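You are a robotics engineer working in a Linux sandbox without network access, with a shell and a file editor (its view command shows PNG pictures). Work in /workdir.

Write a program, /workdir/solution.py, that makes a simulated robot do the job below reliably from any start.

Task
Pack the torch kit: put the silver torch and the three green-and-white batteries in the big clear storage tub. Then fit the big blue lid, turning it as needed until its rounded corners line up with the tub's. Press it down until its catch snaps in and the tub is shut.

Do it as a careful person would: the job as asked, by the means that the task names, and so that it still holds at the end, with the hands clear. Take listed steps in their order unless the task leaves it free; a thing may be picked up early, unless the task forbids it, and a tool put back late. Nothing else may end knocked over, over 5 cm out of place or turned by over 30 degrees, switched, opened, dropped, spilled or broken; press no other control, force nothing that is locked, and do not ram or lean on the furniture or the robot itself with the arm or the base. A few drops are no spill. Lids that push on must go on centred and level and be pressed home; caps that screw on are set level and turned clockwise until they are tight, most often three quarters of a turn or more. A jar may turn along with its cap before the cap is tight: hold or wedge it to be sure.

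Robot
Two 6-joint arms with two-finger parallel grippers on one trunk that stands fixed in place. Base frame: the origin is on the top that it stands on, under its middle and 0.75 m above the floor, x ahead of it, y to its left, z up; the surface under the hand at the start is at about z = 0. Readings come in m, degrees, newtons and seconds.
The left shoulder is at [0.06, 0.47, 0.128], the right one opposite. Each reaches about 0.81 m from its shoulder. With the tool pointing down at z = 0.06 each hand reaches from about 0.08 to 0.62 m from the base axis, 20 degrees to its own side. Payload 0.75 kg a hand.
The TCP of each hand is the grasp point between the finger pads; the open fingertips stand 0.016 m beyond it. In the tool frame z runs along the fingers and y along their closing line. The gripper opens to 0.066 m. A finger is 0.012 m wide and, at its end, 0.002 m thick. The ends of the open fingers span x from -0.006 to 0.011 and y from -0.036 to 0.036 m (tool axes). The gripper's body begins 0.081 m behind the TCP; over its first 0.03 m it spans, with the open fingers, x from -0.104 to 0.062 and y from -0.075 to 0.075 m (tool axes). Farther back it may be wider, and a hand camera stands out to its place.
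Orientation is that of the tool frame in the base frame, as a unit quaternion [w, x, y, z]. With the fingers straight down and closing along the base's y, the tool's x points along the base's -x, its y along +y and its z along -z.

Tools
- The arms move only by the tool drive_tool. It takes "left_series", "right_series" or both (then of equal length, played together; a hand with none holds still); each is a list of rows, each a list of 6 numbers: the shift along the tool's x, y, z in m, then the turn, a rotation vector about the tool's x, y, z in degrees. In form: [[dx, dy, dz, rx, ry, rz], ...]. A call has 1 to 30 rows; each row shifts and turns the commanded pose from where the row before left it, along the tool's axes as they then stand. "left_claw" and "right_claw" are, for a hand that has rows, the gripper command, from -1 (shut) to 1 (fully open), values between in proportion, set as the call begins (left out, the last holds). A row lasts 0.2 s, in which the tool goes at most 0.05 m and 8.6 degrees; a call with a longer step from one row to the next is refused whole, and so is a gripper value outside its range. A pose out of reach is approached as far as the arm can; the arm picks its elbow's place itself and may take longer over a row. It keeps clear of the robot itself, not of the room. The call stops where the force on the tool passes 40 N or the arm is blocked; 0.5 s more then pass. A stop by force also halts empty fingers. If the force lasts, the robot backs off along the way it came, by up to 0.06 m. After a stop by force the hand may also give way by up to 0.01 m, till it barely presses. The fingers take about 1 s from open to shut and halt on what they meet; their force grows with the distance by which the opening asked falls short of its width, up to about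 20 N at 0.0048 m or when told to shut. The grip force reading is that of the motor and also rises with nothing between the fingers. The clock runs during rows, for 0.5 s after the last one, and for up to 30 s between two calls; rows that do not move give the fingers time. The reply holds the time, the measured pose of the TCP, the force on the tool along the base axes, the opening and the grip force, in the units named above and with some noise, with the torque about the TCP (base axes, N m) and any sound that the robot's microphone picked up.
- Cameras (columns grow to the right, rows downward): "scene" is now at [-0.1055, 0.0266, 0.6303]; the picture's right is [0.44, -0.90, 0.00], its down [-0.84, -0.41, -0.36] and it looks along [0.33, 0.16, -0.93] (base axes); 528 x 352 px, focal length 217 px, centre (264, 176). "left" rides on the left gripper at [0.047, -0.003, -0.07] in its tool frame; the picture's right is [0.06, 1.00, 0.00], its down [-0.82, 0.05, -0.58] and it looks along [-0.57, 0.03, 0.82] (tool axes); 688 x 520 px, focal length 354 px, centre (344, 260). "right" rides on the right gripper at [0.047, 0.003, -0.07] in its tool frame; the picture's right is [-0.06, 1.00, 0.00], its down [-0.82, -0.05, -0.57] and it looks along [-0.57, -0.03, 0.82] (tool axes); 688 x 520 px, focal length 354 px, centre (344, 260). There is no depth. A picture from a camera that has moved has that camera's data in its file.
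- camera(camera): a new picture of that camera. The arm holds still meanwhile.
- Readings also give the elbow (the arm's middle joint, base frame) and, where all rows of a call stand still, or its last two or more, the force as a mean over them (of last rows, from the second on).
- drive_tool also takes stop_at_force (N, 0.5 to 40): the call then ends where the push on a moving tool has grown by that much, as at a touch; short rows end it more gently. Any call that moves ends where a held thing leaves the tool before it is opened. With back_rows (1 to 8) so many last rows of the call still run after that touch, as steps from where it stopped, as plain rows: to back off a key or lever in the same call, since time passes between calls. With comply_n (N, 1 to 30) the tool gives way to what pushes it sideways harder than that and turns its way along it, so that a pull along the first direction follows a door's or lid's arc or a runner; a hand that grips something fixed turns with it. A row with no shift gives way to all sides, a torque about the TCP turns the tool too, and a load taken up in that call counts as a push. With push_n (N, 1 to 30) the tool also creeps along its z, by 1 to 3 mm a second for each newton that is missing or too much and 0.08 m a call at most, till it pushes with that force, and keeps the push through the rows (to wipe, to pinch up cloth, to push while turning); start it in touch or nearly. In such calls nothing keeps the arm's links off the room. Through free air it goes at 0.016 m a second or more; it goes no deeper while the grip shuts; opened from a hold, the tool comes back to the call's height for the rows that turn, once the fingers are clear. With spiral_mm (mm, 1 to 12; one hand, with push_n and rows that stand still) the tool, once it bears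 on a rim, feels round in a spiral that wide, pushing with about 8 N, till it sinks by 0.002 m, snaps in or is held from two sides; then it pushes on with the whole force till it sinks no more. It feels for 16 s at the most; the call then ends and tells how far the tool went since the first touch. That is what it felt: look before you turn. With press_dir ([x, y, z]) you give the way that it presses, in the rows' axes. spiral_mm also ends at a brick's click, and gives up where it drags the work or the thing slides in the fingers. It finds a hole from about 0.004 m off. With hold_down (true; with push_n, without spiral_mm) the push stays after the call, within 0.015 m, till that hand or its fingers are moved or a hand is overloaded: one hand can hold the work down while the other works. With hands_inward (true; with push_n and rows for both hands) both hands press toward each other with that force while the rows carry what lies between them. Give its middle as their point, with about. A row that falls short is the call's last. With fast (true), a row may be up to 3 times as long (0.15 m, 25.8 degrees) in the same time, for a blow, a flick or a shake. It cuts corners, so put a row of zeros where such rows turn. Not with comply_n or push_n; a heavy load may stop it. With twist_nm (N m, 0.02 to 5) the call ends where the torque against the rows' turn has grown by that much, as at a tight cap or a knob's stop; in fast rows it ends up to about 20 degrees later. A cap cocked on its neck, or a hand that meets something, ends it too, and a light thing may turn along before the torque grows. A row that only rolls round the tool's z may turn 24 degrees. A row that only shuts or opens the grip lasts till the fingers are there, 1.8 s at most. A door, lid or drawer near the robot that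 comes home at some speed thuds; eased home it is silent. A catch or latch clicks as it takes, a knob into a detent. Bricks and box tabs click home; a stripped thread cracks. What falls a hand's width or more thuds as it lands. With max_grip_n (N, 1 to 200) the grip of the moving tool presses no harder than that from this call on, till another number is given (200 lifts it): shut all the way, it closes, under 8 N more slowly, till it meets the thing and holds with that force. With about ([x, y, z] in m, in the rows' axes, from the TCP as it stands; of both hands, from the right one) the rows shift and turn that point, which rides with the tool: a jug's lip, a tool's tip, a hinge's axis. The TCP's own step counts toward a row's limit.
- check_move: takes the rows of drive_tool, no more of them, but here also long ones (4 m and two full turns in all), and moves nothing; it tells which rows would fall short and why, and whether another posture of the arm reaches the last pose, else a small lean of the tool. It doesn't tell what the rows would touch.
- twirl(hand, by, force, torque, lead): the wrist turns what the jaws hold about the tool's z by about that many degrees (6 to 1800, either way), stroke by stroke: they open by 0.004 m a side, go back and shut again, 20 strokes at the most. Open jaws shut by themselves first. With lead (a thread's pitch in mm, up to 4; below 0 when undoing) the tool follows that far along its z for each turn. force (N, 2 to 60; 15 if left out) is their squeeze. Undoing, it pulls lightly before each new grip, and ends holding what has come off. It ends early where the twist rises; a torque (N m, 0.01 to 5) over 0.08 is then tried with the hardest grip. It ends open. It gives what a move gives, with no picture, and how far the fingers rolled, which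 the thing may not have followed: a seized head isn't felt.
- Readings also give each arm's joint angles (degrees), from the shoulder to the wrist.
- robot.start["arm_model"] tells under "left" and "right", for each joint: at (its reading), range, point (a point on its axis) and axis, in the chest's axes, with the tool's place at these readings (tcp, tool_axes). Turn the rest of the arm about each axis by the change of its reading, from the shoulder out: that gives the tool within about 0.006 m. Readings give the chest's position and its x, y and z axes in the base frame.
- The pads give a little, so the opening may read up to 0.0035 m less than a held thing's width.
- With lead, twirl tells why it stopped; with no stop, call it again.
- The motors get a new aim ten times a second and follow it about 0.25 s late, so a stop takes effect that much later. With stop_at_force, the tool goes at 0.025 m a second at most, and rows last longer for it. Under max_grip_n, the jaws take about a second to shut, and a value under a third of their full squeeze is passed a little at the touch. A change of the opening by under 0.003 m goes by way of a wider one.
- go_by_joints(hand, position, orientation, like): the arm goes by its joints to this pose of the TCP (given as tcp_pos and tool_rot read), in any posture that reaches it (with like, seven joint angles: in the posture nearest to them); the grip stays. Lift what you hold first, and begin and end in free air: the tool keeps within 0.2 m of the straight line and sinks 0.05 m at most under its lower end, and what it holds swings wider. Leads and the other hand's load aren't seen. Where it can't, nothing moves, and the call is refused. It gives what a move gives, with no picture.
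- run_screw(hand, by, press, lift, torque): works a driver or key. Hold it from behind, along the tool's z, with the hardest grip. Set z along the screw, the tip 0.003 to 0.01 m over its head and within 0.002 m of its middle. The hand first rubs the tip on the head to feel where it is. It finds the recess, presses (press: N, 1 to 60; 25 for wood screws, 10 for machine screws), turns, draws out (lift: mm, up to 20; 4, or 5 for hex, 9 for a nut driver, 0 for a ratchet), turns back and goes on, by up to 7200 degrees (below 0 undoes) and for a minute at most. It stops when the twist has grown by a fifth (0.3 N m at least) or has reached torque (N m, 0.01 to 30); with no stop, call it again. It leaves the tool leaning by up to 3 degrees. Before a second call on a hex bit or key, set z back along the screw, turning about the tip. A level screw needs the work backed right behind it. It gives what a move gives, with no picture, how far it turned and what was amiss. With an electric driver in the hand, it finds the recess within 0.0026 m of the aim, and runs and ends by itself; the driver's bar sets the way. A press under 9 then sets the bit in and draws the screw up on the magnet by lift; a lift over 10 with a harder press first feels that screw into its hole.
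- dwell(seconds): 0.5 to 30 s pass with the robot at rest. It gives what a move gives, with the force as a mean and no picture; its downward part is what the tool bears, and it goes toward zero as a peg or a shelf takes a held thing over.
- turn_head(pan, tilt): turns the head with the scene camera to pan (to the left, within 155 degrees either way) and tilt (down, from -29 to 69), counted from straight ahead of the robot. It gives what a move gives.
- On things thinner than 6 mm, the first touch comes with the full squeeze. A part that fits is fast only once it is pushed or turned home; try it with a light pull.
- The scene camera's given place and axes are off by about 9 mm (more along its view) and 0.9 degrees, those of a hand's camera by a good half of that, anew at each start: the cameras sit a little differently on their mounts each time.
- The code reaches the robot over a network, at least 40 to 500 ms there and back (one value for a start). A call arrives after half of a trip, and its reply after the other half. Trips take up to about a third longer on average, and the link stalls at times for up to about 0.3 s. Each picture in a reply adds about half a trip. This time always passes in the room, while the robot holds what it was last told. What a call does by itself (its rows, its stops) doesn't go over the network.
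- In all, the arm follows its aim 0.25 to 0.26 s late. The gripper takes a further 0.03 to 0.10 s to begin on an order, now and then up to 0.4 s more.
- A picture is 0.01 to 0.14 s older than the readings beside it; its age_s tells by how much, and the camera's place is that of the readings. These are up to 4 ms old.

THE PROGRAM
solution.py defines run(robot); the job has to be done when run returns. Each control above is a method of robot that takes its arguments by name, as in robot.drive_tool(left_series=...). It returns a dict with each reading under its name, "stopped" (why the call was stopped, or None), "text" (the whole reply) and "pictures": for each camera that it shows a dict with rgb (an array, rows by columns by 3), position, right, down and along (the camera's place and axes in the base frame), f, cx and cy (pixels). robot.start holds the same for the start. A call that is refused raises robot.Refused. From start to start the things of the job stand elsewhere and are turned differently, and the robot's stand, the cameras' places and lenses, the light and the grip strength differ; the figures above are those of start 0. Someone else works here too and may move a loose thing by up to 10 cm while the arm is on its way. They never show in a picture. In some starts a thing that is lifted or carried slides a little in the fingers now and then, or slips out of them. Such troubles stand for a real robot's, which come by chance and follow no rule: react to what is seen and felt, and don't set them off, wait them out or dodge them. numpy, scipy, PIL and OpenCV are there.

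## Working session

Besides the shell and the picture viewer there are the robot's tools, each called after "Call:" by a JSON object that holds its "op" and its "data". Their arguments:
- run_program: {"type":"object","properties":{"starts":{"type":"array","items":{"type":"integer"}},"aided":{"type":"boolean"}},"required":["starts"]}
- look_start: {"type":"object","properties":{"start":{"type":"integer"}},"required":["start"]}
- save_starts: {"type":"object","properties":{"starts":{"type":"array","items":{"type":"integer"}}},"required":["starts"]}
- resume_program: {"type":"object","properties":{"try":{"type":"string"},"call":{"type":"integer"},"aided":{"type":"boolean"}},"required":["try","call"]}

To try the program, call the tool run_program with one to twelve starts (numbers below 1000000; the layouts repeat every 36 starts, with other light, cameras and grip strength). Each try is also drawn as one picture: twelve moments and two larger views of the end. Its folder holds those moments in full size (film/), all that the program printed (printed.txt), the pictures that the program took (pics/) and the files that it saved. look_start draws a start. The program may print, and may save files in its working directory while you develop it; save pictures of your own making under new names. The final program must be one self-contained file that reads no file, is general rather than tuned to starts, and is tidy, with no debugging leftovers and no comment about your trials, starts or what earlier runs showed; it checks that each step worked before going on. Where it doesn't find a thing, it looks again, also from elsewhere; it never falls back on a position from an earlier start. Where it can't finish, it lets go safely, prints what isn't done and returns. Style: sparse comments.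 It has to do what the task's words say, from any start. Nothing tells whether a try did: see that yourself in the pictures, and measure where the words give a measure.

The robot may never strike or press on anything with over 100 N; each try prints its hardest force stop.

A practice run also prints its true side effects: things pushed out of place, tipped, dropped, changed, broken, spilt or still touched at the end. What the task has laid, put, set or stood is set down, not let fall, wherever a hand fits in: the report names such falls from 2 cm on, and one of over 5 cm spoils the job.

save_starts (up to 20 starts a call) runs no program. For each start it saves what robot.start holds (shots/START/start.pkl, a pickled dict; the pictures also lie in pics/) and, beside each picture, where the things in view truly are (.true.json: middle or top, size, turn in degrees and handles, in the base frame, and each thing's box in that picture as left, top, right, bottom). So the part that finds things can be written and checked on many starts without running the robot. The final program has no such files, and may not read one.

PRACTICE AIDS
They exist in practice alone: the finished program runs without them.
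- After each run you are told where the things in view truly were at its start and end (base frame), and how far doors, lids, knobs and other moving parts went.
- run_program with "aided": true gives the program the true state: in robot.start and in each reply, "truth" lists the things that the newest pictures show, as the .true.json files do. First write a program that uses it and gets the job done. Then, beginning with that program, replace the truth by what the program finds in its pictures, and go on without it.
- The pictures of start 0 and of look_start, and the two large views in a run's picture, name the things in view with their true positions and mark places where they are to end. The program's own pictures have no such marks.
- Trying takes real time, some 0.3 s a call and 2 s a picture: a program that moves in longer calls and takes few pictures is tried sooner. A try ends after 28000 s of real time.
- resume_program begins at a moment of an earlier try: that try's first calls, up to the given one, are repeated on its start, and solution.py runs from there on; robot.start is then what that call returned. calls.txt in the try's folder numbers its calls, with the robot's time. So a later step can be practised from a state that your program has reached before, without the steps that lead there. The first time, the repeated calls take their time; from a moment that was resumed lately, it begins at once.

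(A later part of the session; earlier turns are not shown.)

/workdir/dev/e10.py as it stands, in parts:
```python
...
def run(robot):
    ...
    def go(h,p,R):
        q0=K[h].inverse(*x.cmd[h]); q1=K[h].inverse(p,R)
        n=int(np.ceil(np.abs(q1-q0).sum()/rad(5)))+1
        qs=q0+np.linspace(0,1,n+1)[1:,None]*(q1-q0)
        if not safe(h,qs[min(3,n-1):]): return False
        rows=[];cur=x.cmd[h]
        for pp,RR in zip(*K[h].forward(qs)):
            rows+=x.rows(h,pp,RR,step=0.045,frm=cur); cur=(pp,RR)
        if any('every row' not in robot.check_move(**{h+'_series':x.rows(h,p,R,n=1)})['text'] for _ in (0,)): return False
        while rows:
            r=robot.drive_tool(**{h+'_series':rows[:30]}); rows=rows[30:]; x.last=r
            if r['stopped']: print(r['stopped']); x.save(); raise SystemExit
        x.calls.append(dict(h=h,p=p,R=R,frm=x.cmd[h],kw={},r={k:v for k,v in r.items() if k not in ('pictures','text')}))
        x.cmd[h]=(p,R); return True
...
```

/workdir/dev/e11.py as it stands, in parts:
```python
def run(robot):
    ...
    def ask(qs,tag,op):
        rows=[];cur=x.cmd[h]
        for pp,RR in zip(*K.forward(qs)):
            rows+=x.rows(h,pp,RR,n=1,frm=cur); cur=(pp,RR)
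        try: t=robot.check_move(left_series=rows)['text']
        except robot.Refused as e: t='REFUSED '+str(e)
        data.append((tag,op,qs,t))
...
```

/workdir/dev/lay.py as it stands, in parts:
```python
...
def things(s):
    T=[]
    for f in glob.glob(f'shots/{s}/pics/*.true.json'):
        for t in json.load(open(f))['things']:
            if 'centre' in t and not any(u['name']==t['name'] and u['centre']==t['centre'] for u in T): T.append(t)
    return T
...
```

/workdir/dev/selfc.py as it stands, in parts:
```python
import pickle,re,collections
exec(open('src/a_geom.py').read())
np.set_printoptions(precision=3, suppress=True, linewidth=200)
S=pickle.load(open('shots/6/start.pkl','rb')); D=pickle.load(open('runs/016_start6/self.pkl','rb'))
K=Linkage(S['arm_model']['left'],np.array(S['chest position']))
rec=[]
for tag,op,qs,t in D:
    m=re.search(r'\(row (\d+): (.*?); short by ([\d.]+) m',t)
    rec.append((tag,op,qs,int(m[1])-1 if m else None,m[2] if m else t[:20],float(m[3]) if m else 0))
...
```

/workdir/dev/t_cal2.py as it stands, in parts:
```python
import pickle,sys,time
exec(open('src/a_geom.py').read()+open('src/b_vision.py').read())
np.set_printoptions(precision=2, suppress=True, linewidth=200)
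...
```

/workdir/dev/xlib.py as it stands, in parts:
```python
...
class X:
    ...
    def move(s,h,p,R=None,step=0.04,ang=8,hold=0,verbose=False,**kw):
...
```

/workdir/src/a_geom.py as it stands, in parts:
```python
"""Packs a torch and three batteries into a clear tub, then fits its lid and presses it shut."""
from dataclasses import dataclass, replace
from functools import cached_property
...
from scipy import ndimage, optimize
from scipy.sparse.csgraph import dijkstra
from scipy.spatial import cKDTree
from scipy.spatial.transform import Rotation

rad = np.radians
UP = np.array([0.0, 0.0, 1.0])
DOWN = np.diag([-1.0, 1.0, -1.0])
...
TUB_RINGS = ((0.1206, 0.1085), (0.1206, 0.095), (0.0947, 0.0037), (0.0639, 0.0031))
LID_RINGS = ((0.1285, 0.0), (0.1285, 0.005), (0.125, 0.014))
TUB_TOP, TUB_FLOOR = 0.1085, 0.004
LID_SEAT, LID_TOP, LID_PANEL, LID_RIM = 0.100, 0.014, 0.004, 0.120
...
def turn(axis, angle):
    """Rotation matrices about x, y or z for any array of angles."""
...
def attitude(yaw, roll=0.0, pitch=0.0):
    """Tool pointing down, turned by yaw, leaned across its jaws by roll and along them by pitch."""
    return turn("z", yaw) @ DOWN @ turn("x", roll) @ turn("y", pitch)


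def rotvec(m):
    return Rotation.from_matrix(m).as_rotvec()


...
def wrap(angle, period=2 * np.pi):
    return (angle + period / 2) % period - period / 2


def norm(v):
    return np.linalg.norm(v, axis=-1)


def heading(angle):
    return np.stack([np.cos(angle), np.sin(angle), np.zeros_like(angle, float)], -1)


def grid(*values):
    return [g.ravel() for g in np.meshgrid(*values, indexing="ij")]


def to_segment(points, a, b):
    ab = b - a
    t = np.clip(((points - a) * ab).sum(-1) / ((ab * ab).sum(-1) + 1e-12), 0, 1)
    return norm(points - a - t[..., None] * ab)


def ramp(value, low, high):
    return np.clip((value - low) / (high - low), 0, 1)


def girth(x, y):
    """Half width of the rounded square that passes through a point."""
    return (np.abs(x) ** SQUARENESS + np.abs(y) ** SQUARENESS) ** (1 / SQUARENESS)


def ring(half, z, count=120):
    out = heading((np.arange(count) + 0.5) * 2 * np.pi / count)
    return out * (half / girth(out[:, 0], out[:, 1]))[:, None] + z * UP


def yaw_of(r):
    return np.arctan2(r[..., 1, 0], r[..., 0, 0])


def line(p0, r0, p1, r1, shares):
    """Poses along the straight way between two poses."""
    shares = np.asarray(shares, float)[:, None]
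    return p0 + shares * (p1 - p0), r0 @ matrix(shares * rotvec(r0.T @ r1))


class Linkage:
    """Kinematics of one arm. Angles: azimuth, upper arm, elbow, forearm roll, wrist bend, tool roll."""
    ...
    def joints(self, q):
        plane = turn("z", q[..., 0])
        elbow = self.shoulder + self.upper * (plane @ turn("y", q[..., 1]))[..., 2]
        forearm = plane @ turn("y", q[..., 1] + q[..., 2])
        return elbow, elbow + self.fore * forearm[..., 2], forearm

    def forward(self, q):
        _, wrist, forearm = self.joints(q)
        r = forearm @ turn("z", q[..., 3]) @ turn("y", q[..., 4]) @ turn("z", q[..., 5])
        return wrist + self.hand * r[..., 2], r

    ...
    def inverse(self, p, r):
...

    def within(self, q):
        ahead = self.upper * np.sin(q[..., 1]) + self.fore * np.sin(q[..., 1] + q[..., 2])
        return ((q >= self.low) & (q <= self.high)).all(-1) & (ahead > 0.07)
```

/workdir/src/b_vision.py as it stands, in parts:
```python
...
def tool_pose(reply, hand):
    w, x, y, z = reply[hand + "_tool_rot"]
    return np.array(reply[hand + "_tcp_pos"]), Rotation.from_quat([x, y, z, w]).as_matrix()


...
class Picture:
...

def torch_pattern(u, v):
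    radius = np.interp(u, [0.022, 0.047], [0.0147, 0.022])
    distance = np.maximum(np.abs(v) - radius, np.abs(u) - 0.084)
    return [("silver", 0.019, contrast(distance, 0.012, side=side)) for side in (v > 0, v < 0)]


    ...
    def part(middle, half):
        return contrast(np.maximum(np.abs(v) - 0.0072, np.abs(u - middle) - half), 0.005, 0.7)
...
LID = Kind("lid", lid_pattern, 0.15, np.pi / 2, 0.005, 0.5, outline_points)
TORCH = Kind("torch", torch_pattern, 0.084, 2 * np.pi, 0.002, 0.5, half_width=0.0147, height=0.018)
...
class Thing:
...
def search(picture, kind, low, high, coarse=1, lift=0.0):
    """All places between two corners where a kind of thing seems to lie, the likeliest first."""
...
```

View /workdir/dev/m.png

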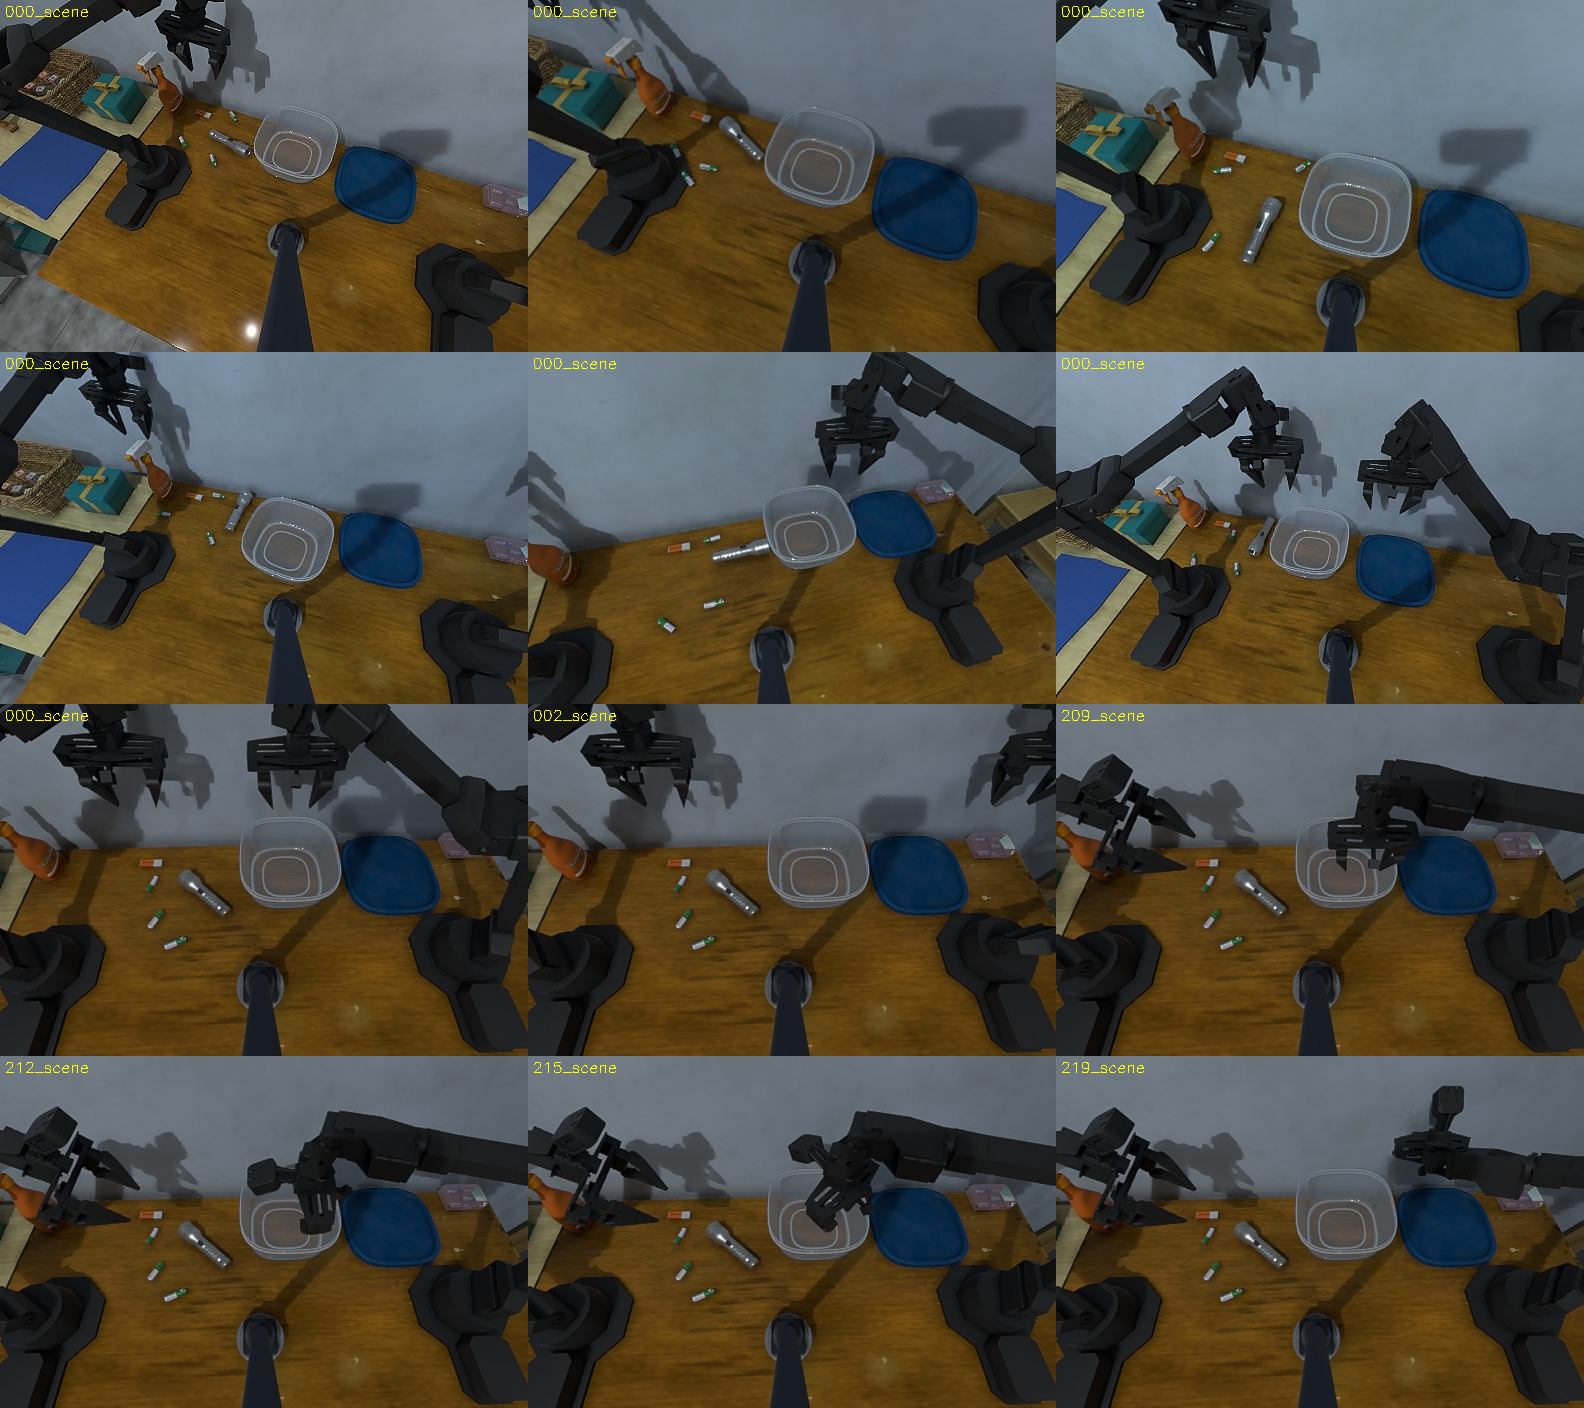

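```bash
cd /workdir; cat > src/c_room.py <<'E'


# ---------------------------------------------------------------- free space

# Spheres (x, y, z, radius) in the tool frame: half of one finger when shut, the hand's body, the wrist.
FINGER = np.array([(0.004, 0.002, 0.013, 0.003), (0.006, 0.004, 0.004, 0.004), (0.008, 0.006, -0.008, 0.006),
                   (0.010, 0.008, -0.022, 0.008), (0.012, 0.010, -0.038, 0.011), (0.014, 0.013, -0.056, 0.014),
                   (0.009, 0.013, -0.074, 0.013)])
PALM = np.array([(x, y, -0.095, 0.018) for x in (-0.014, 0.01) for y in np.linspace(-0.063, 0.063, 5)]
                + [(x, y, z, r) for x, z, r in ((-0.068, -0.135, 0.021), (-0.097, -0.124, 0.025))
                   for y in (-0.008, 0.008)] + [(0.051, 0, -0.092, 0.014), (0.03, 0, -0.095, 0.012)])
WRIST = np.array([(-0.01, 0, -0.128, 0.036), (0, 0, -0.17, 0.036), (0, 0, -0.2, 0.042)])
POLE = np.array([(-0.17 * z, 0, z, 0.04) for z in np.arange(0.04, 0.7, 0.04)] + [(0, 0, 0, 0.06)])
TIP, OPEN, LINK, UNSURVEYED = 0.016, 0.066, 0.035, 0.64
JOINT_SCALE = np.array([0.35, 0.35, 0.3, 0.15, 0.18, 0.1])


def finger_spheres(opening):
    half = FINGER + [0, opening / 2, 0, 0]
    return np.vstack([half * [a, b, 1, 1] for a in (-1, 1) for b in (-1, 1)])


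def thing_spheres(thing):
    kind = thing.kind
    if kind is LID:
        points, radii = np.vstack([ring(LID_RIM, 0.007, 48), ring(0.06, 0.007, 12)]), np.full(60, 0.008)
    else:
        u = np.linspace(-1, 1, 11 if kind is TORCH else 5) * (kind.half_length - 0.7 * kind.half_width)
        points, radii = np.outer(u, [1, 0, 0]), torch_radius(u) if kind is TORCH else np.full(5, kind.half_width)
    return np.column_stack([points @ thing.r.T + thing.p, radii])


def carried(spheres, p, r):
    """Centres of spheres that ride on each of many tool poses."""
    return p[:, None] + np.swapaxes(r @ spheres[:, :3].T, 1, 2)


def slab(across, above):
    return np.hypot(np.maximum(across, 0), np.maximum(above, 0)) + np.minimum(np.maximum(across, above), 0)


def to_spheres(points, spheres):
    spheres = np.vstack([(0, 0, 9, 0), *spheres])
    return (cdist(points.reshape(-1, 3), spheres[:, :3]) - spheres[:, 3]).min(1).reshape(points.shape[:-1])


def to_tub(points, tub):
    local = (points - tub.p) @ tub.r
    half, z = girth(local[..., 0], local[..., 1]), local[..., 2]
    side = to_segment(np.stack([half, z], -1), np.array(TUB_RINGS[2]), np.array([0.115, 0.094]))
    return np.minimum(side - 0.001, slab(np.abs(half - 0.117) - 0.004, np.abs(z - 0.102) - 0.0065))


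def to_lid(points, lid):
    local = (points - lid.p) @ lid.r
    return slab(girth(local[..., 0], local[..., 1]) - LID_RINGS[0][0], np.abs(local[..., 2] - 0.007) - 0.007)


class Room:
    """What stands where, and how far an arm would be from it."""

    def __init__(self):
        self.wall, self.tub, self.lid = np.inf, None, None
        self.things, self.clutter, self.arms = [], [], []

    def distances(self, points, arm, ignore=()):
        """Distances from points to the wall, the tub, the robot and the loose things."""
        x, y, z = np.moveaxis(points, -1, 0)
        robot = to_spheres(points, [POLE] + [other.spheres() for other in self.arms if other is not arm])
        for each in self.arms:
            radius = norm(points[..., :2] - each.linkage.shoulder[:2])
            robot = np.minimum(robot, np.minimum(slab(radius - 0.088, z - 0.09), slab(radius - 0.06, z - 0.18)))
        loose = to_spheres(points, self.clutter + [thing_spheres(t) for t in self.things if t not in ignore])
        loose = np.minimum(loose, slab(UNSURVEYED - np.abs(y), z - 0.15))
        if self.lid and self.lid not in ignore:
            loose = np.minimum(loose, to_lid(points, self.lid))
        tub = to_tub(points, self.tub) if self.tub and self.tub not in ignore else np.ones_like(x)
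        return np.stack([self.wall - x, tub, robot, loose], -1)

    def gaps(self, arm, q, opening, load=None, ignore=(), on_table=False):
        """The least gap to each kind of obstacle, for each of many postures."""
        linkage = arm.linkage
        p, r = linkage.forward(q)
        low = np.vstack([finger_spheres(opening)] + ([thing_spheres(load)] if load else []))
        hand = np.vstack([low, PALM, WRIST])
        centres = np.concatenate([carried(hand, p, r), linkage.links(q)], 1)
        radii = np.pad(hand[:, 3], (0, centres.shape[1] - len(hand)), constant_values=LINK)
        elbow, wrist, _ = (part[:, None] for part in linkage.joints(q))
        body = slice(0, len(low) + len(PALM))
        own = np.minimum(to_segment(centres[:, body], linkage.shoulder, elbow),
                         to_segment(centres[:, body], elbow, wrist)) - radii[body] - LINK
        table = (centres[..., 2] - radii)[:, len(low) if on_table else 0:]
        others = self.distances(centres, arm, ignore) - radii[:, None]
        return np.column_stack([0.04 + 0.4 * linkage.spare(q), own.min(1), table.min(1), others.min(1)])


def route(start, goal, gaps, scale, margin, rng):
    """Waypoints that keep a margin; near an end that lacks it, the margin need only grow with the distance."""
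    ends = np.array([start, goal])
    least = gaps(ends) - 0.002

    def free(states):
        grown = least + 0.08 * cdist(states * scale, ends * scale)[..., None]
        return (gaps(states) > np.minimum(grown.min(1), margin)).all(-1)

    def joined(a, b):
        states = np.linspace(a, b, int(norm((b - a) * scale) / 0.01) + 3)
        return free(states[1::5]).all() and free(states).all()

    if joined(start, goal):
        return [goal]
    for count in (250, 1000):
        spread = rng.uniform(0.01, 0.13, (count, 1)) * rng.normal(size=(count, len(scale))) / scale
        nodes = start + rng.uniform(-0.1, 1.1, (count, 1)).clip(0, 1) * (goal - start) + spread
        nodes = nodes[free(nodes)]
        out, back = (nodes[np.array([joined(end, node) for node in nodes], bool)] for end in ends)
        length = (norm((out - start) * scale)[:, None] + 1.3 * cdist(out * scale, back * scale)
                  + norm((back - goal) * scale))
        pairs = np.column_stack(np.unravel_index(np.argsort(length, None), length.shape))
        direct = [(i, j) for i, j in pairs if (out[i] == back[j]).all()][:1]
        for i, j in [*pairs[:count // 5], *direct, *rng.permutation(pairs)[:count // 5]]:
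            if joined(out[i], back[j]):
                return [out[i], back[j], goal]
    return None
E
python - <<'E'
import re
s=open('src/a_geom.py').read()
s=s.replace("from scipy.sparse.csgraph import dijkstra\nfrom scipy.spatial import cKDTree\n","from scipy.spatial import cKDTree\nfrom scipy.spatial.distance import cdist\n")
i=s.index("    def within(self, q):")
s=s[:i]+'''    def links(self, q):
        """Points along the outer half of the upper arm and along the forearm."""
        elbow, wrist, _ = (part[:, None] for part in self.joints(q))
        shares = np.arange(0, 1, 0.2)[:, None]
        return np.concatenate([elbow + (self.shoulder - elbow) * shares[1:3], elbow + (wrist - elbow) * shares], 1)

    def spare(self, q):
        """The angle left to the nearest limit; the wrist also has to stay ahead of the first axis."""
        ahead = self.upper * np.sin(q[..., 1]) + self.fore * np.sin(q[..., 1] + q[..., 2])
        return np.minimum(np.minimum(q - self.low, self.high - q).min(-1), (ahead - 0.07) / self.fore)
'''
open('src/a_geom.py','w').write(s)
s=open('src/b_vision.py').read()
s=s.replace('''def torch_pattern(u, v):
    radius = np.interp(u, [0.022, 0.047], [0.0147, 0.022])
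    distance = np.maximum(np.abs(v) - radius, np.abs(u) - 0.084)''','''def torch_radius(u):
    return np.interp(u, [0.022, 0.047], [0.0147, 0.022])


def torch_pattern(u, v):
    distance = np.maximum(np.abs(v) - torch_radius(u), np.abs(u) - 0.084)''')
open('src/b_vision.py','w').write(s)
E
cat > dev/t_self.py <<'E'
import pickle,re,time
exec(''.join(open('src/'+f).read() for f in('a_geom.py','b_vision.py','c_room.py')))
np.set_printoptions(precision=3, suppress=True, linewidth=200)
S=pickle.load(open('shots/6/start.pkl','rb')); D=pickle.load(open('runs/016_start6/self.pkl','rb'))
K=Linkage(S['arm_model']['left'],np.array(S['chest position']))
class A: linkage=K
a=A(); room=Room(); room.arms=[a]
ok=[];bad=[]
for tag,op,qs,t in D:
    if tag!='free': continue
    m=re.search(r'\(row (\d+): (.*?); short by ([\d.]+) m',t)
    k=int(m[1])-1 if m else len(qs)
    g=room.gaps(a,qs,op)[:,[0,1,5]]
    ok+=list(g[:k])
    if m and 'other' not in m[2]: bad.append((g[k],m[2][:22],np.degrees(qs[k]).round(),K.forward(qs[k])[0],m[3]))
ok=np.array(ok); print(np.percentile(ok,[0,0.1,0.5,1,3],axis=0))
for b in bad:
    if b[0][1:].min()>0.012 and b[0][0]>0.035: print(*b)
t=time.time(); room.gaps(a,np.repeat(qs,100,0),op); print(time.time()-t); t=time.time(); room.gaps(a,qs,op); print(time.time()-t)
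E
python dev/t_self.py
```

```text
[[-0.723 -0.036 -0.049]
 [-0.658 -0.021 -0.031]
 [-0.498 -0.004 -0.013]
 [-0.354  0.006 -0.003]
 [-0.082  0.021  0.02 ]]
[0.153 0.038 0.023] the arm would meet the [-120.  -12.  145.   22.   54.   -6.] [0.045 0.321 0.031] 0.008
[0.256 0.038 0.014] the arm would meet the [-13.   3. 128.  18.  92.  23.] [0.182 0.505 0.097] 0.009
[0.243 0.038 0.022] the arm would meet the [-13.   2. 133.  13.  78. -33.] [0.18  0.486 0.057] 0.012
[0.275 0.038 0.018] the arm would meet the [-44.  10. 128.  17.  89.  48.] [0.186 0.433 0.078] 0.009
[0.16  0.038 0.013] the arm would meet the [-14. -12. 144. -34.  71.   6.] [0.132 0.343 0.067] 0.006
[0.26  0.038 0.017] the arm would meet the [-80.   5. 131. -17.  82. -26.] [0.023 0.346 0.065] 0.016
[0.253 0.038 0.02 ] the arm would meet the [-39.   4. 132.  19.  84.  -7.] [0.188 0.451 0.072] 0.012
0.28220129013061523
0.0032083988189697266
```

```bash
cd /workdir; python - <<'E'
import pickle,glob,numpy as np
D=pickle.load(open('runs/016_start6/self.pkl','rb'))
seen=set()
for d in D:
    k=d[3][:60]+str(len(d[3])//60)
    import re
    k=re.sub(r'\d+','#',d[3]); k=re.sub(r'(#, )+','#, ',k)
    if k not in seen: seen.add(k); print(repr(d[3][:520]))
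    if len(seen)>9: break
F=[]
for f in glob.glob('shots/*/start.pkl'):
    S=pickle.load(open(f,'rb')); F.append([S['pictures'][c]['f'] for c in('scene','left','right')]+list(S['pictures']['scene']['position'])+list(S['head pan, tilt']))
F=np.array(F); print(F.min(0),F.max(0))
E
```

```text
"left hand would fall short: row 19, 20, 21, 22, 23, 24, 25, 26, 27, 28 (row 19: the arm would meet the robot's body; short by 0.008 m and 0.0 degrees; no clear posture reaches the last pose from here)"
'every row is in reach'
"left hand would fall short: row 28 (row 28: the arm would meet the robot's body; short by 0.004 m and 0.0 degrees; no clear posture reaches the last pose from here; it does with the tool turned by [11.0, -10.0, -2.0] degrees about the base axes)"
"left hand would fall short: row 28 (row 28: the arm would meet the robot's body; short by 0.005 m and 0.0 degrees; no clear posture reaches the last pose from here; it does with the tool turned by [-13.0, 3.0, -7.0] degrees about the base axes)"
"left hand would fall short: row 27, 28 (row 27: the arm would meet the robot's body; short by 0.007 m and 0.0 degrees; no clear posture reaches the last pose from here; it does with the tool turned by [21.0, -22.0, -1.0] degrees about the base axes)"
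"left hand would fall short: row 27, 28 (row 27: the arm would meet the robot's body; short by 0.007 m and 0.0 degrees; no clear posture reaches the last pose from here; it does with the tool turned by [-17.0, 18.0, 17.0] degrees about the base axes)"
"left hand would fall short: row 28 (row 28: the arm would meet the robot's body; short by 0.005 m and 0.0 degrees; no clear posture reaches the last pose from here)"
"left hand would fall short: row 28 (row 28: the arm would meet the robot's body; short by 0.004 m and 0.0 degrees; no clear posture reaches the last pose from here; it does with the tool turned by [25.0, 6.0, -16.0] degrees about the base axes)"
"left hand would fall short: row 28 (row 28: the arm would meet the robot's body; short by 0.003 m and 0.0 degrees; no clear posture reaches the last pose from here; it does with the tool turned by [9.0, 11.0, 5.0] degrees about the base axes)"
"left hand would fall short: row 27, 28 (row 27: the arm would meet the robot's body; short by 0.004 m and 0.0 degrees; no clear posture reaches the last pose from here; it does with the tool turned by [11.0, 1.0, 10.0] degrees about the base axes)"
[ 1.970e+02  3.544e+02  3.544e+02 -1.055e-01 -2.430e-02  6.303e-01
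 -2.080e+01  5.350e+01] [ 2.745e+02  3.544e+02  3.544e+02 -7.950e-02  2.890e-02  6.493e-01
  2.630e+01  6.880e+01]
```

```bash
cd /workdir; python - <<'E'
s=open('src/c_room.py').read()
s=s.replace("return np.column_stack([0.04 + 0.4 * linkage.spare(q), own.min(1), table.min(1), others.min(1)])",
"limits = 0.02 + 0.4 * linkage.spare(q - arm.eye.error[:6])\n        return np.column_stack([limits, own.min(1), table.min(1), others.min(1)])")
open('src/c_room.py','w').write(s)
E
cat > src/d_arm.py <<'E'


# ---------------------------------------------------------------- motion

PLAY = rad([0.25, 0.7, 0.4, 0.2, 0.3, 0.3])
REST = rad([0, -33, 100, 0, 108, 0])


class Trouble(Exception):
    """A step went wrong and may be tried again."""


class Link:
    """Calls the robot, keeps its latest readings and counts the snaps that it hears."""

    def __init__(self, robot):
        self.robot, self.readings, self.snaps = robot, robot.start, 0

    def call(self, control, **arguments):
        try:
            reply = getattr(self.robot, control)(**arguments)
        except self.robot.Refused as refusal:
            raise Trouble(f"{control} was refused: {refusal}")
        self.snaps += bool(re.search(r"heard:.*(snap|click)", reply["text"]))
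        if "time_s" in reply:
            self.readings = reply
        return reply

    def picture(self, eye):
        return Picture(eye, self.call("camera", camera=eye.name)["pictures"][eye.name])


@dataclass
class Station:
    """A pose to work in, and the posture from which a straight way leads to it."""
    arm: "Arm"
    p: np.ndarray
    r: np.ndarray
    entry: np.ndarray
    cost: float
    index: int


class Arm:
    """Works in true angles, which differ from the readings by the offsets that its camera has revealed."""

    def __init__(self, name, link, room, rng):
        start = link.readings
        self.name, self.link, self.room, self.rng = name, link, room, rng
        self.linkage = Linkage(start["arm_model"][name], np.array(start["chest position"]))
        self.eye = Eye(name, start, self.linkage)
        self.aim = self.read
        self.load = None
        self.margin = 0.035

    @property
    def read(self):
        return self.linkage.inverse(*tool_pose(self.link.readings, self.name))

    @property
    def q(self):
        return self.read + self.eye.error[:6]

    @property
    def pose(self):
        return self.linkage.forward(self.q)

    @property
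    def width(self):
        return self.link.readings[self.name + "_width"]

    def spheres(self):
        q = self.q[None]
        hand = np.vstack([finger_spheres(self.width)[::3], PALM, WRIST])
        links = self.linkage.links(q)[0]
        return np.vstack([np.column_stack([carried(hand, *self.linkage.forward(q))[0], hand[:, 3] + 0.015]),
                          np.column_stack([links, np.full(len(links), LINK + 0.015)])])

    def gaps(self, q):
        return self.room.gaps(self, q, self.width, self.load)

    def look(self):
        return self.link.picture(self.eye)

    def rows(self, aims):
        p, r = self.linkage.forward(np.asarray(aims))
        back = np.swapaxes(r[:-1], 1, 2)
        return np.hstack([(back @ np.diff(p, axis=0)[..., None])[..., 0], np.degrees(rotvec(back @ r[1:]))]).tolist()

    def play(self, aims, opening=None, **options):
        if opening is not None:
            options[self.name + "_claw"] = float(2 * opening / OPEN - 1)
        stopped = self.link.call("drive_tool", **{self.name + "_series": self.rows(aims)}, **options)["stopped"]
        self.aim = self.read if stopped else aims[-1]
        if stopped and "as much as was asked" not in stopped:
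            raise Trouble(stopped)
        return bool(stopped)

    def drive(self, path, **options):
        """Follows postures, leading each joint by its play. Tells whether a touch ended the move."""
        for first in range(0, len(path), 30):
            part = np.vstack([self.read, path[first:first + 30] - self.eye.error[:6]])
            slack = [np.clip(self.aim - self.read, -PLAY, PLAY)]
            for step in np.diff(part, axis=0):
                slack.append(np.clip(slack[-1] + 8 * step, -PLAY, PLAY))
            if self.play(part + slack, **options):
                return True
            if norm((self.read - part[-1]) * JOINT_SCALE) > 0.02:
                raise Trouble(f"the {self.name} arm fell short")
        return False

    def grip(self, opening, rows=5):
        self.play([self.aim] * (rows + 1), opening)

    def relax(self):
        """Takes the aim back to where the tool is, so that it stops pressing."""
        self.play(np.linspace(self.aim, self.read, 3))

    def settle(self, p, r, within=0.001):
        goal = self.linkage.inverse(p, r)
        for _ in range(4):
            here, axes = self.pose
            if norm(p - here) + 0.1 * norm(rotvec(r @ axes.T)) < within:
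                break
            self.drive(np.linspace(self.q, goal, 3)[1:], stop_at_force=30)

    def slide(self, p, r, step=0.005, **options):
        """Moves the tool along a straight line."""
        here, axes = self.pose
        count = int(max(norm(p - here), 0.25 * norm(rotvec(r @ axes.T))) / step) + 1
        return self.drive(self.linkage.inverse(*line(here, axes, p, r, np.arange(1, count + 1) / count)), **options)

    def sweep(self, states, to_angles, step):
        """Goes through waypoints, easing into and out of each."""
        path = []
        for a, b in zip(states, states[1:]):
            p, r = self.linkage.forward(to_angles(np.linspace(a, b, 20)))
            turns = norm(rotvec(np.swapaxes(r[:-1], 1, 2) @ r[1:]))
            count = int(1.5 * 19 * np.maximum(norm(np.diff(p, axis=0)), 0.28 * turns).max() / step) + 2
            shares = np.arange(1, count + 1)[:, None] / count
            if norm(b - a) > 1e-9:
                path.append(to_angles(a + (b - a) * shares ** 2 * (3 - 2 * shares)))
        if path:
            self.drive(np.vstack(path))

    def go(self, goal):
        way = route(self.q, goal, self.gaps, JOINT_SCALE, self.margin, self.rng)
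        if way is None:
            raise Trouble(f"no free way for the {self.name} arm")
        self.sweep([self.q, *way], lambda q: q, 0.03)

    def rest(self):
        if norm((self.q - REST) * JOINT_SCALE) > 0.02:
            self.go(REST)

    def reaches(self, station):
        """Asks the robot whether its own body leaves room for the station."""
        postures = [*np.linspace(self.q, station.entry, 6), self.linkage.inverse(station.p, station.r)]
        rows = self.rows(np.array(postures) - self.eye.error[:6])
        return f"{len(rows)} (" not in self.link.call("check_move", **{self.name + "_series": rows})["text"]

    def stations(self, p, r, lead, cost, opening, load=None, ignore=(), keep=120):
        """Those of many poses that can be reached along their leads, the cheapest and roomiest first."""
        def crowding(gaps):
            return np.where(gaps.min(-1) > 0.002, (3 * ramp(gaps, 0.022, 0.002) ** 2).sum(-1), np.inf)

        def gaps(q):
            return self.room.gaps(self, q, opening, load, ignore, on_table=True)

        lead = np.broadcast_to(lead, p.shape)
        q, entry = self.linkage.inverse(p, r), self.linkage.inverse(p + lead, r)
        able = np.flatnonzero(np.minimum(self.linkage.spare(q), self.linkage.spare(entry)) > -0.04)
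        able = able[np.argsort(cost[able])[:25 * keep]]
        if not len(able):
            return []
        rough = cost[able] + crowding(gaps(q[able]))
        found = []
        for i in able[np.argsort(rough)[:min(keep, np.isfinite(rough).sum())]]:
            way = self.linkage.inverse(p[i] + np.linspace(0, 1, 9)[:, None] * lead[i], r[i])
            travel = 0.5 * norm((entry[i] - self.q) * JOINT_SCALE)
            found.append(Station(self, p[i], r[i], entry[i], cost[i] + crowding(gaps(way).min(0)) + travel, i))
        return sorted((station for station in found if np.isfinite(station.cost)), key=lambda s: s.cost)

    def viewpoints(self, target, distances, slants, ignore=()):
        """Free postures from which the camera sees a point above the fingertips, and how clear each view is."""
        azimuth, spin, slant, distance = self.rng.uniform(
            [-np.pi, -np.pi, rad(slants[0]), distances[0]], [np.pi, np.pi, rad(slants[1]), distances[1]], (2500, 4)).T
        frame = turn("z", azimuth) @ turn("y", slant)
        r = frame @ turn("z", spin) @ DOWN @ turn("y", rad(16))
        away = distance[:, None] * frame[..., 2]
        q = self.linkage.inverse(target + away - r @ self.eye.mount[0], r)
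        keep = np.flatnonzero(self.linkage.spare(q) > 0.03)
        if len(keep):
            keep = keep[self.gaps(q[keep]).min(1) > self.margin]
        sight = target + np.linspace(0.15, 0.9, 8)[:, None] * away[keep, None]
        return q[keep], self.room.distances(sight, self, ignore)[..., 1:].min((1, 2), initial=1)

    def view(self, target, distances, slants, ignore=(), near=None):
        """Takes a picture of a point from a posture near the present or the given one."""
        q, clear = self.viewpoints(target, distances, slants, ignore)
        if not len(q):
            raise Trouble(f"no viewpoint for the {self.name} camera")
        travel = norm((q - (self.q if near is None else near)) * JOINT_SCALE)
        self.go(q[np.argmin(travel + 0.3 * ramp(clear, 0.04, 0))])
        return self.look()
E
python - <<'E'
s=open('/workdir/src/a_geom.py').read()
if 'import re' not in s: s=s.replace("from dataclasses","import re\nfrom dataclasses")
open('/workdir/src/a_geom.py','w').write(s)
exec(s)
import pickle
S=pickle.load(open('/workdir/shots/6/start.pkl','rb'))
K=Linkage(S['arm_model']['left'],np.array(S['chest position']))
for q in ([0,-33,100,0,108,0],[0,-38,102,0,110,0],[0,-36,100,0,105,0],[0,-40,105,0,105,0]):
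    p,r=K.forward(rad(q)); print(p,r[:,2],K.spare(rad(q)),K.joints(rad(q))[:2])
E
```

```text
[0.1870297  0.4701     0.30302757] [ 0.08715574  0.         -0.9961947 ] 0.13175202131952957 (array([-0.10651485,  0.4701    ,  0.38476436]), array([0.16962377, 0.4701    , 0.50197825]))
[0.16225924 0.4701     0.30215524] [ 0.10452846  0.         -0.9945219 ] 0.03761438645543139 (array([-0.12824188,  0.4701    ,  0.36926662]), array([0.14138379, 0.4701    , 0.50077185]))
[0.18801821 0.4701     0.31115664] [ 0.190809    0.         -0.98162718] 0.06604182986659242 (array([-0.11971405,  0.4701    ,  0.3756928 ]), array([0.14991163, 0.4701    , 0.50719803]))
[0.17001883 0.4701     0.29264973] [ 0.17364818  0.         -0.98480775] 0.017465604598317815 (array([-0.13654026,  0.4701    ,  0.36254673]), array([0.13533944, 0.4701    , 0.48932631]))
```

```bash
cd /workdir; cat > src/e_plan.py <<'E'


# ---------------------------------------------------------------- grips and places

@dataclass
class Grip:
    station: Station
    load: Thing
    width: float
    opening: float


def in_hand(thing, p, r):
    return Thing(thing.kind, r.T @ (thing.p - p), r.T @ thing.r)


def in_room(load, p, r):
    return Thing(load.kind, p + r @ load.p, r @ load.r)


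def reach_down(r, opening):
    """How far the lowest corner of the fingertips lies below the TCP."""
    return np.abs(r[..., 2, :]) @ [0.006, opening / 2 + 0.002, TIP]


def grips(arm, thing):
    """Ways to take a lying torch or battery with the fingertips down on the surface under it."""
    if thing.kind is TORCH:
        styles = [(0, 0.0294, 0.054, (-0.015, -0.028), np.arange(-35, 36, 7), 0.0)]
    else:
        styles = [(0, 0.014, 0.032, (0, -0.009, 0.009, -0.018, 0.018), np.arange(-24, 25, 6), 0.0),
                  (np.pi / 2, 0.05, OPEN, (0,), (0,), 0.6)]
    found = []
    for twist, width, opening, offsets, rolls, extra in styles:
        flip, roll, pitch, offset = grid([0, np.pi], rad(rolls), rad(np.arange(-56, 57, 7)), offsets)
        r = attitude(yaw_of(thing.r) + twist + flip, roll, pitch)
        depth = (thing.kind.height - reach_down(r, width + 0.007)) / -r[:, 2, 2]
        p = thing.p + offset[:, None] * thing.r[:, 0] + depth[:, None] * r[..., 2]
        cost = extra + 3.5 * roll ** 2 + 0.7 * pitch ** 2 + 25 * np.abs(offset - offsets[0])
        for station in arm.stations(p, r, -0.075 * r[..., 2], cost, opening, ignore=[thing]):
            found.append(Grip(station, in_hand(thing, station.p, station.r), width, opening))
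    return found


def places(arm, grip, centre, span, ignore=()):
    """Ways to lay a held torch or battery down within a span of a point."""
    load, count = grip.load, 12000
    tilt = rad(35) * (load.kind is BATTERY and grip.width < 0.03)
    x, y, yaw, tilt, spin = arm.rng.uniform(-1, 1, (5, count)) * [[span], [span], [np.pi], [tilt], [rad(60)]]
    tilt[::2] = 0
    r = turn("z", yaw) @ turn("y", tilt) @ turn("x", spin) @ load.r.T
    sag = load.kind.height + load.kind.half_length * np.abs(np.sin(tilt))
    height = np.maximum(sag, reach_down(r, grip.width) + r[:, 2] @ load.p)
    p = centre + np.column_stack([x, y, height]) - r @ load.p
    cost = 2 * (1 + r[:, 2, 2]) + 3 * r[:, 2, 1] ** 2 + 120 * (height - load.kind.height)
    return arm.stations(p, r, 0.135 * UP, cost, min(grip.width + 0.01, OPEN), load, ignore, keep=60)


def pinches(arm, lid):
    """Ways to take the lid by the middle of a side, leaning so that it hangs level."""
    side, flip, pitch = grid(np.arange(4) * np.pi / 2, [-1, 1], rad([-35, 35, -28, 28]))
    r = lid.r @ attitude(side - flip * np.pi / 2, flip * rad(8.5), pitch)
    p = lid.p + LID_RIM * heading(side) @ lid.r.T - 0.014 * r[..., 2]
    p[:, 2] = (lid.p + (LID_RIM * heading(side) + 0.003 * UP) @ lid.r.T)[:, 2] + reach_down(r, -0.004)
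    stations = arm.stations(p, r, 0.05 * UP, 4 * (rad(35) - np.abs(pitch)), 0.035, ignore=[lid])
    return [Grip(station, in_hand(lid, station.p, station.r), 0.017, 0.035) for station in stations]


def seats(arm, grip, lid, tub):
    """Ways to hold the lid on the tub, one for each quarter turn."""
    quarters = turn("z", yaw_of(tub.r) + np.arange(4) * np.pi / 2)
    r = quarters @ grip.load.r.T
    p = tub.p + LID_SEAT * UP - r @ grip.load.p
    stretch = norm((p - arm.linkage.shoulder)[:, :2])
    cost = 0.4 * np.abs(wrap(yaw_of(quarters) - yaw_of(lid.r))) + 4 * np.maximum(stretch - 0.4, 0)
    return arm.stations(p, r, 0.045 * UP, cost, grip.opening, ignore=[lid, tub])


def presses(arm, lid, tub, spot):
    """Ways to press straight down on a spot of the lid with shut fingers."""
    yaw, pitch = grid(rad(np.arange(0, 360, 20)), rad([0, -10, 10, -20, 20]))
    r = attitude(yaw, 0 * yaw, pitch)
    p = spot + TIP * (UP * -r[:, 2, 2:] - r[..., 2] * [1, 1, 0])
    cost = 8 * pitch ** 2 + 3 * norm((spot - arm.linkage.shoulder)[:2])
    return arm.stations(p, r, 0.04 * UP, cost, 0.0, ignore=[lid, tub])
E
python - <<'E'
s=open('/workdir/src/c_room.py').read()
s=s.replace("self.wall, self.tub, self.lid = np.inf, None, None","self.wall, self.level, self.tub, self.lid = np.inf, 0.0, None, None")
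s=s.replace("table = (centres[..., 2] - radii)[:,","table = (centres[..., 2] - radii - self.level)[:,")
open('/workdir/src/c_room.py','w').write(s)
E
cat > dev/off.py <<'E'
import pickle,sys,time,glob
exec(''.join(open(f).read() for f in sorted(glob.glob('src/[a-e]_*.py'))))
sys.path.insert(0,'dev'); from lay import things,STARTS
np.set_printoptions(precision=3, suppress=True, linewidth=200)
class FakeLink:
    def __init__(s,S): s.readings=dict(S)
def setq(arm,q):
    p,r=arm.linkage.forward(q); x,y,z,w=Rotation.from_matrix(r).as_quat()
    arm.link.readings[arm.name+'_tcp_pos']=p; arm.link.readings[arm.name+'_tool_rot']=[w,x,y,z]
def world(s):
    S=pickle.load(open(f'shots/{s}/start.pkl','rb')); T=things(s)
    link=FakeLink(S); room=Room(); rng=np.random.default_rng(0)
    room.arms=[Arm(h,link,room,rng) for h in('left','right')]
    mk=lambda k,t,z:Thing(k,np.array([*t['centre'][:2],z]),turn('z',rad(t['yaw'])))
    room.wall=0.38 if s%36 in(5,8,12) else 0.43
    for t in T:
        n=t['name']
        if 'storage' in n: room.tub=mk(TUB,t,0)
        if n=='blue tub lid': room.lid=mk(LID,t,0)
        if n=='torch': room.things.append(mk(TORCH,t,.018))
        if n=='battery' and t['centre'][1]>0: room.things.append(mk(BATTERY,t,.007))
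        if n=='eraser': room.clutter.append(np.array([[*(np.array(t['centre'])+heading(rad(t['yaw']))*u)[:2],0.003,0.013] for u in np.linspace(-.035,.035,5)]))
        if n=='surface spray bottle': room.clutter.append(np.array([[t['centre'][0]+.01,t['centre'][1],z,r] for z,r in((.03,.045),(.075,.045),(.12,.045),(.18,.065))]))
    if room.lid is None: room.lid=Thing(LID,room.tub.p*[1,1,0]+[0.01,-0.29,0],np.eye(3))
    for a in room.arms: setq(a,REST); a.margin=0.02
    return room
def desc(st):
    r=st.r; return '%s c%.1f lean%2d roll%2d'%(st.arm.name[0],st.cost,np.degrees(np.arccos(-r[2,2])),np.degrees(np.arcsin(abs(r[2,1]))))
if __name__=='__main__':
  for s in ([int(a) for a in sys.argv[1:]] or STARTS):
    room=world(s); t0=time.time(); out='%2d'%(s%36)
    for th in sorted(room.things,key=lambda t:t.kind is BATTERY):
        G=sorted((g for a in room.arms for g in grips(a,th)),key=lambda g:g.station.cost); best=None; seen=set()
        for g in G:
            key=(g.station.arm.name,g.width,*np.round(g.load.r[:,0],1))
            if key in seen: continue
            seen.add(key)
            if best and g.station.cost>best[0]-0.6 or len(seen)>16: break
            P=places(g.station.arm,g,room.tub.p+TUB_FLOOR*UP,0.014 if th.kind is TORCH else 0.066,[th])
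            if P and(not best or g.station.cost+P[0].cost<best[0]): best=(g.station.cost+P[0].cost,g,P[0])
        if best:
            _,g,P=best; out+=' | %s%s > %s'%(desc(g.station),'E' if g.width>.04 else ' ',desc(P)[2:]); n=in_room(g.load,P.p,P.r); th.p,th.r=n.p,n.r
        else: out+=' | NONE (%d grips)'%len(G)
    print(out,'%.0fs'%(time.time()-t0),flush=True)
E
python dev/off.py
```

```text
< truncated: earlier output is in /tmp/bash_jobs.1000/79358f65e522/stdout >
24  > c1.3 lean22 roll 7 | l c0.2 lean 0 roll 0  > c2.8 lean 6 roll 0 8s
12 | l c0.3 lean 7 roll 7  > c0.9 lean 1 roll 1 | l c0.8 lean27 roll18  > c0.8 lean16 roll 1 | l c0.3 lean14 roll 0  > c0.8 lean14 roll 1 | l c0.2 lean 9 roll 6  > c2.8 lean13 roll11 16s
13 | l c0.7 lean22 roll21  > c1.0 lean 7 roll 0 | l c0.4 lean14 roll 0  > c0.6 lean14 roll 0 | l c1.6 lean21 roll 0E > c2.3 lean 7 roll 0 | l c0.2 lean 7 roll 0  > c2.3 lean 7 roll 0 14s
14 | l c0.7 lean21 roll21  > c1.1 lean10 roll10 | r c0.5 lean15 roll 6  > c0.7 lean15 roll 6 | l c0.5 lean21 roll 6  > c1.3 lean21 roll 3 | l c0.3 lean21 roll 0  > c3.5 lean26 roll16 19s
15 | l c0.7 lean21 roll21  > c1.0 lean 3 roll 3 | l c0.3 lean15 roll 6  > c0.9 lean16 roll 9 | l c0.4 lean15 roll 6  > c1.3 lean14 roll 2 | l c0.3 lean21 roll 0  > c2.7 lean18 roll10 14s
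16 | l c0.3 lean14 roll 0  > c1.1 lean14 roll 2 | l c0.2 lean 7 roll 0  > c1.3 lean11 roll 8 | l c0.7 lean27 roll18  > c1.6 lean22 roll 8 | l c0.2 lean 7 roll 0  > c3.8 lean 5 roll 2 15s
17 | l c0.4 lean 9 roll 7  > c0.9 lean 7 roll 0 | l c0.2 lean14 roll 0  > c0.7 lean14 roll 0 | l c0.6 lean19 roll18  > c1.1 lean12 roll 9 | l c1.0 lean21 roll 6  > c4.3 lean25 roll14 14s
18 | l c2.8 lean27 roll28  > c0.9 lean 4 roll 4 | l c0.3 lean14 roll 0  > c0.7 lean14 roll 3 | l c0.3 lean 9 roll 6  > c1.6 lean10 roll 7 | l c1.1 lean27 roll24  > c2.9 lean17 roll10 14s
19 | l c0.7 lean22 roll21  > c1.1 lean 7 roll 0 | l c1.1 lean13 roll12  > c1.5 lean21 roll20 | l c0.6 lean22 roll18  > c1.6 lean23 roll19 | l c0.4 lean27 roll 0  > c3.5 lean 3 roll 0 16s
20 | l c0.3 lean 7 roll 7  > c1.1 lean 5 roll 5 | l c0.4 lean15 roll 6  > c0.9 lean14 roll 0 | l c0.3 lean21 roll 0  > c1.1 lean21 roll 0 | l c0.1 lean 0 roll 0  > c3.4 lean 6 roll 6 16s
21 | l c0.3 lean 9 roll 7  > c1.0 lean 8 roll 5 | l c0.3 lean14 roll 0  > c1.3 lean19 roll13 | l c0.3 lean14 roll 0  > c1.3 lean18 roll12 | l c0.4 lean21 roll 6  > c2.7 lean21 roll 3 22s
22 | l c0.4 lean15 roll 7  > c1.3 lean14 roll 3 | l c0.3 lean21 roll 0  > c1.3 lean23 roll 9 | l c1.0 lean36 roll12  > c2.7 lean20 roll10 | l c0.1 lean 0 roll 0  > c2.6 lean17 roll17 21s
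23 | l c0.3 lean 7 roll 7  > c1.0 lean 0 roll 0 | l c0.4 lean18 roll12  > c0.7 lean15 roll 7 | l c1.0 lean22 roll18  > c1.2 lean16 roll 6 | l c0.2 lean 7 roll 0  > c2.9 lean19 roll16 17s
24 | l c0.2 lean 7 roll 0  > c1.1 lean 8 roll 4 | l c0.2 lean14 roll 0  > c1.1 lean17 roll11 | l c0.3 lean 9 roll 6  > c1.4 lean14 roll13 | l c0.5 lean21 roll 0  > c2.3 lean14 roll 7 22s
25 | l c0.2 lean 7 roll 0  > c1.0 lean 7 roll 3 | l c0.3 lean15 roll 6  > c0.6 lean14 roll 0 | l c0.2 lean14 roll 0  > c1.2 lean16 roll 9 | l c2.6 lean24 roll24  > c3.2 lean13 roll11 20s
26 | l c0.2 lean14 roll 0  > c1.0 lean14 roll 2 | l c0.6 lean14 roll 0  > c0.8 lean14 roll 2 | l c0.3 lean15 roll 6  > c1.0 lean14 roll 3 | l c0.2 lean 7 roll 0  > c2.7 lean11 roll 5 19s
27 | l c0.3 lean21 roll 0  > c1.2 lean21 roll 0 | l c0.3 lean 9 roll 6  > c1.3 lean22 roll21 | l c0.2 lean 7 roll 0  > c2.2 lean16 roll14 | l c0.2 lean 7 roll 0  > c3.6 lean19 roll14 23s
28 | l c0.3 lean 7 roll 7  > c1.1 lean 0 roll 0 | l c0.2 lean 7 roll 0  > c1.2 lean 8 roll 4 | l c0.5 lean18 roll12  > c1.4 lean20 roll 7 | l c0.4 lean13 roll12  > c2.6 lean24 roll18 25s
29 | l c1.0 lean21 roll21  > c1.1 lean10 roll10 | l c0.3 lean 9 roll 6  > c1.8 lean16 roll14 | l c0.5 lean13 roll12  > c2.3 lean28 roll27 | l c0.3 lean 0 roll 0  > c2.0 lean12 roll11 22s
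30 | l c0.4 lean15 roll 7  > c1.0 lean14 roll 0 | l c0.2 lean15 roll 6  > c0.9 lean 9 roll 0 | l c0.2 lean14 roll 0  > c1.4 lean14 roll 2 | l c1.4 lean19 roll18  > c2.1 lean 7 roll 3 20s
31 | l c1.3 lean22 roll21  > c1.1 lean 7 roll 2 | l c2.0 lean15 roll 6  > c1.2 lean21 roll16 | l c0.6 lean13 roll12  > c2.4 lean21 roll20 | l c2.7 lean14 roll 0E > c6.4 lean19 roll 0 12s
32 | l c0.8 lean25 roll14  > c1.3 lean24 roll13 | l c0.6 lean35 roll 6  > c3.3 lean36 roll 4 | l c0.3 lean14 roll 0  > c3.8 lean26 roll22 | l c0.4 lean27 roll 0  > c4.4 lean34 roll20 16s
Still running in the background as job /tmp/bash_jobs.1000/79358f65e522 (pid 3128).
```

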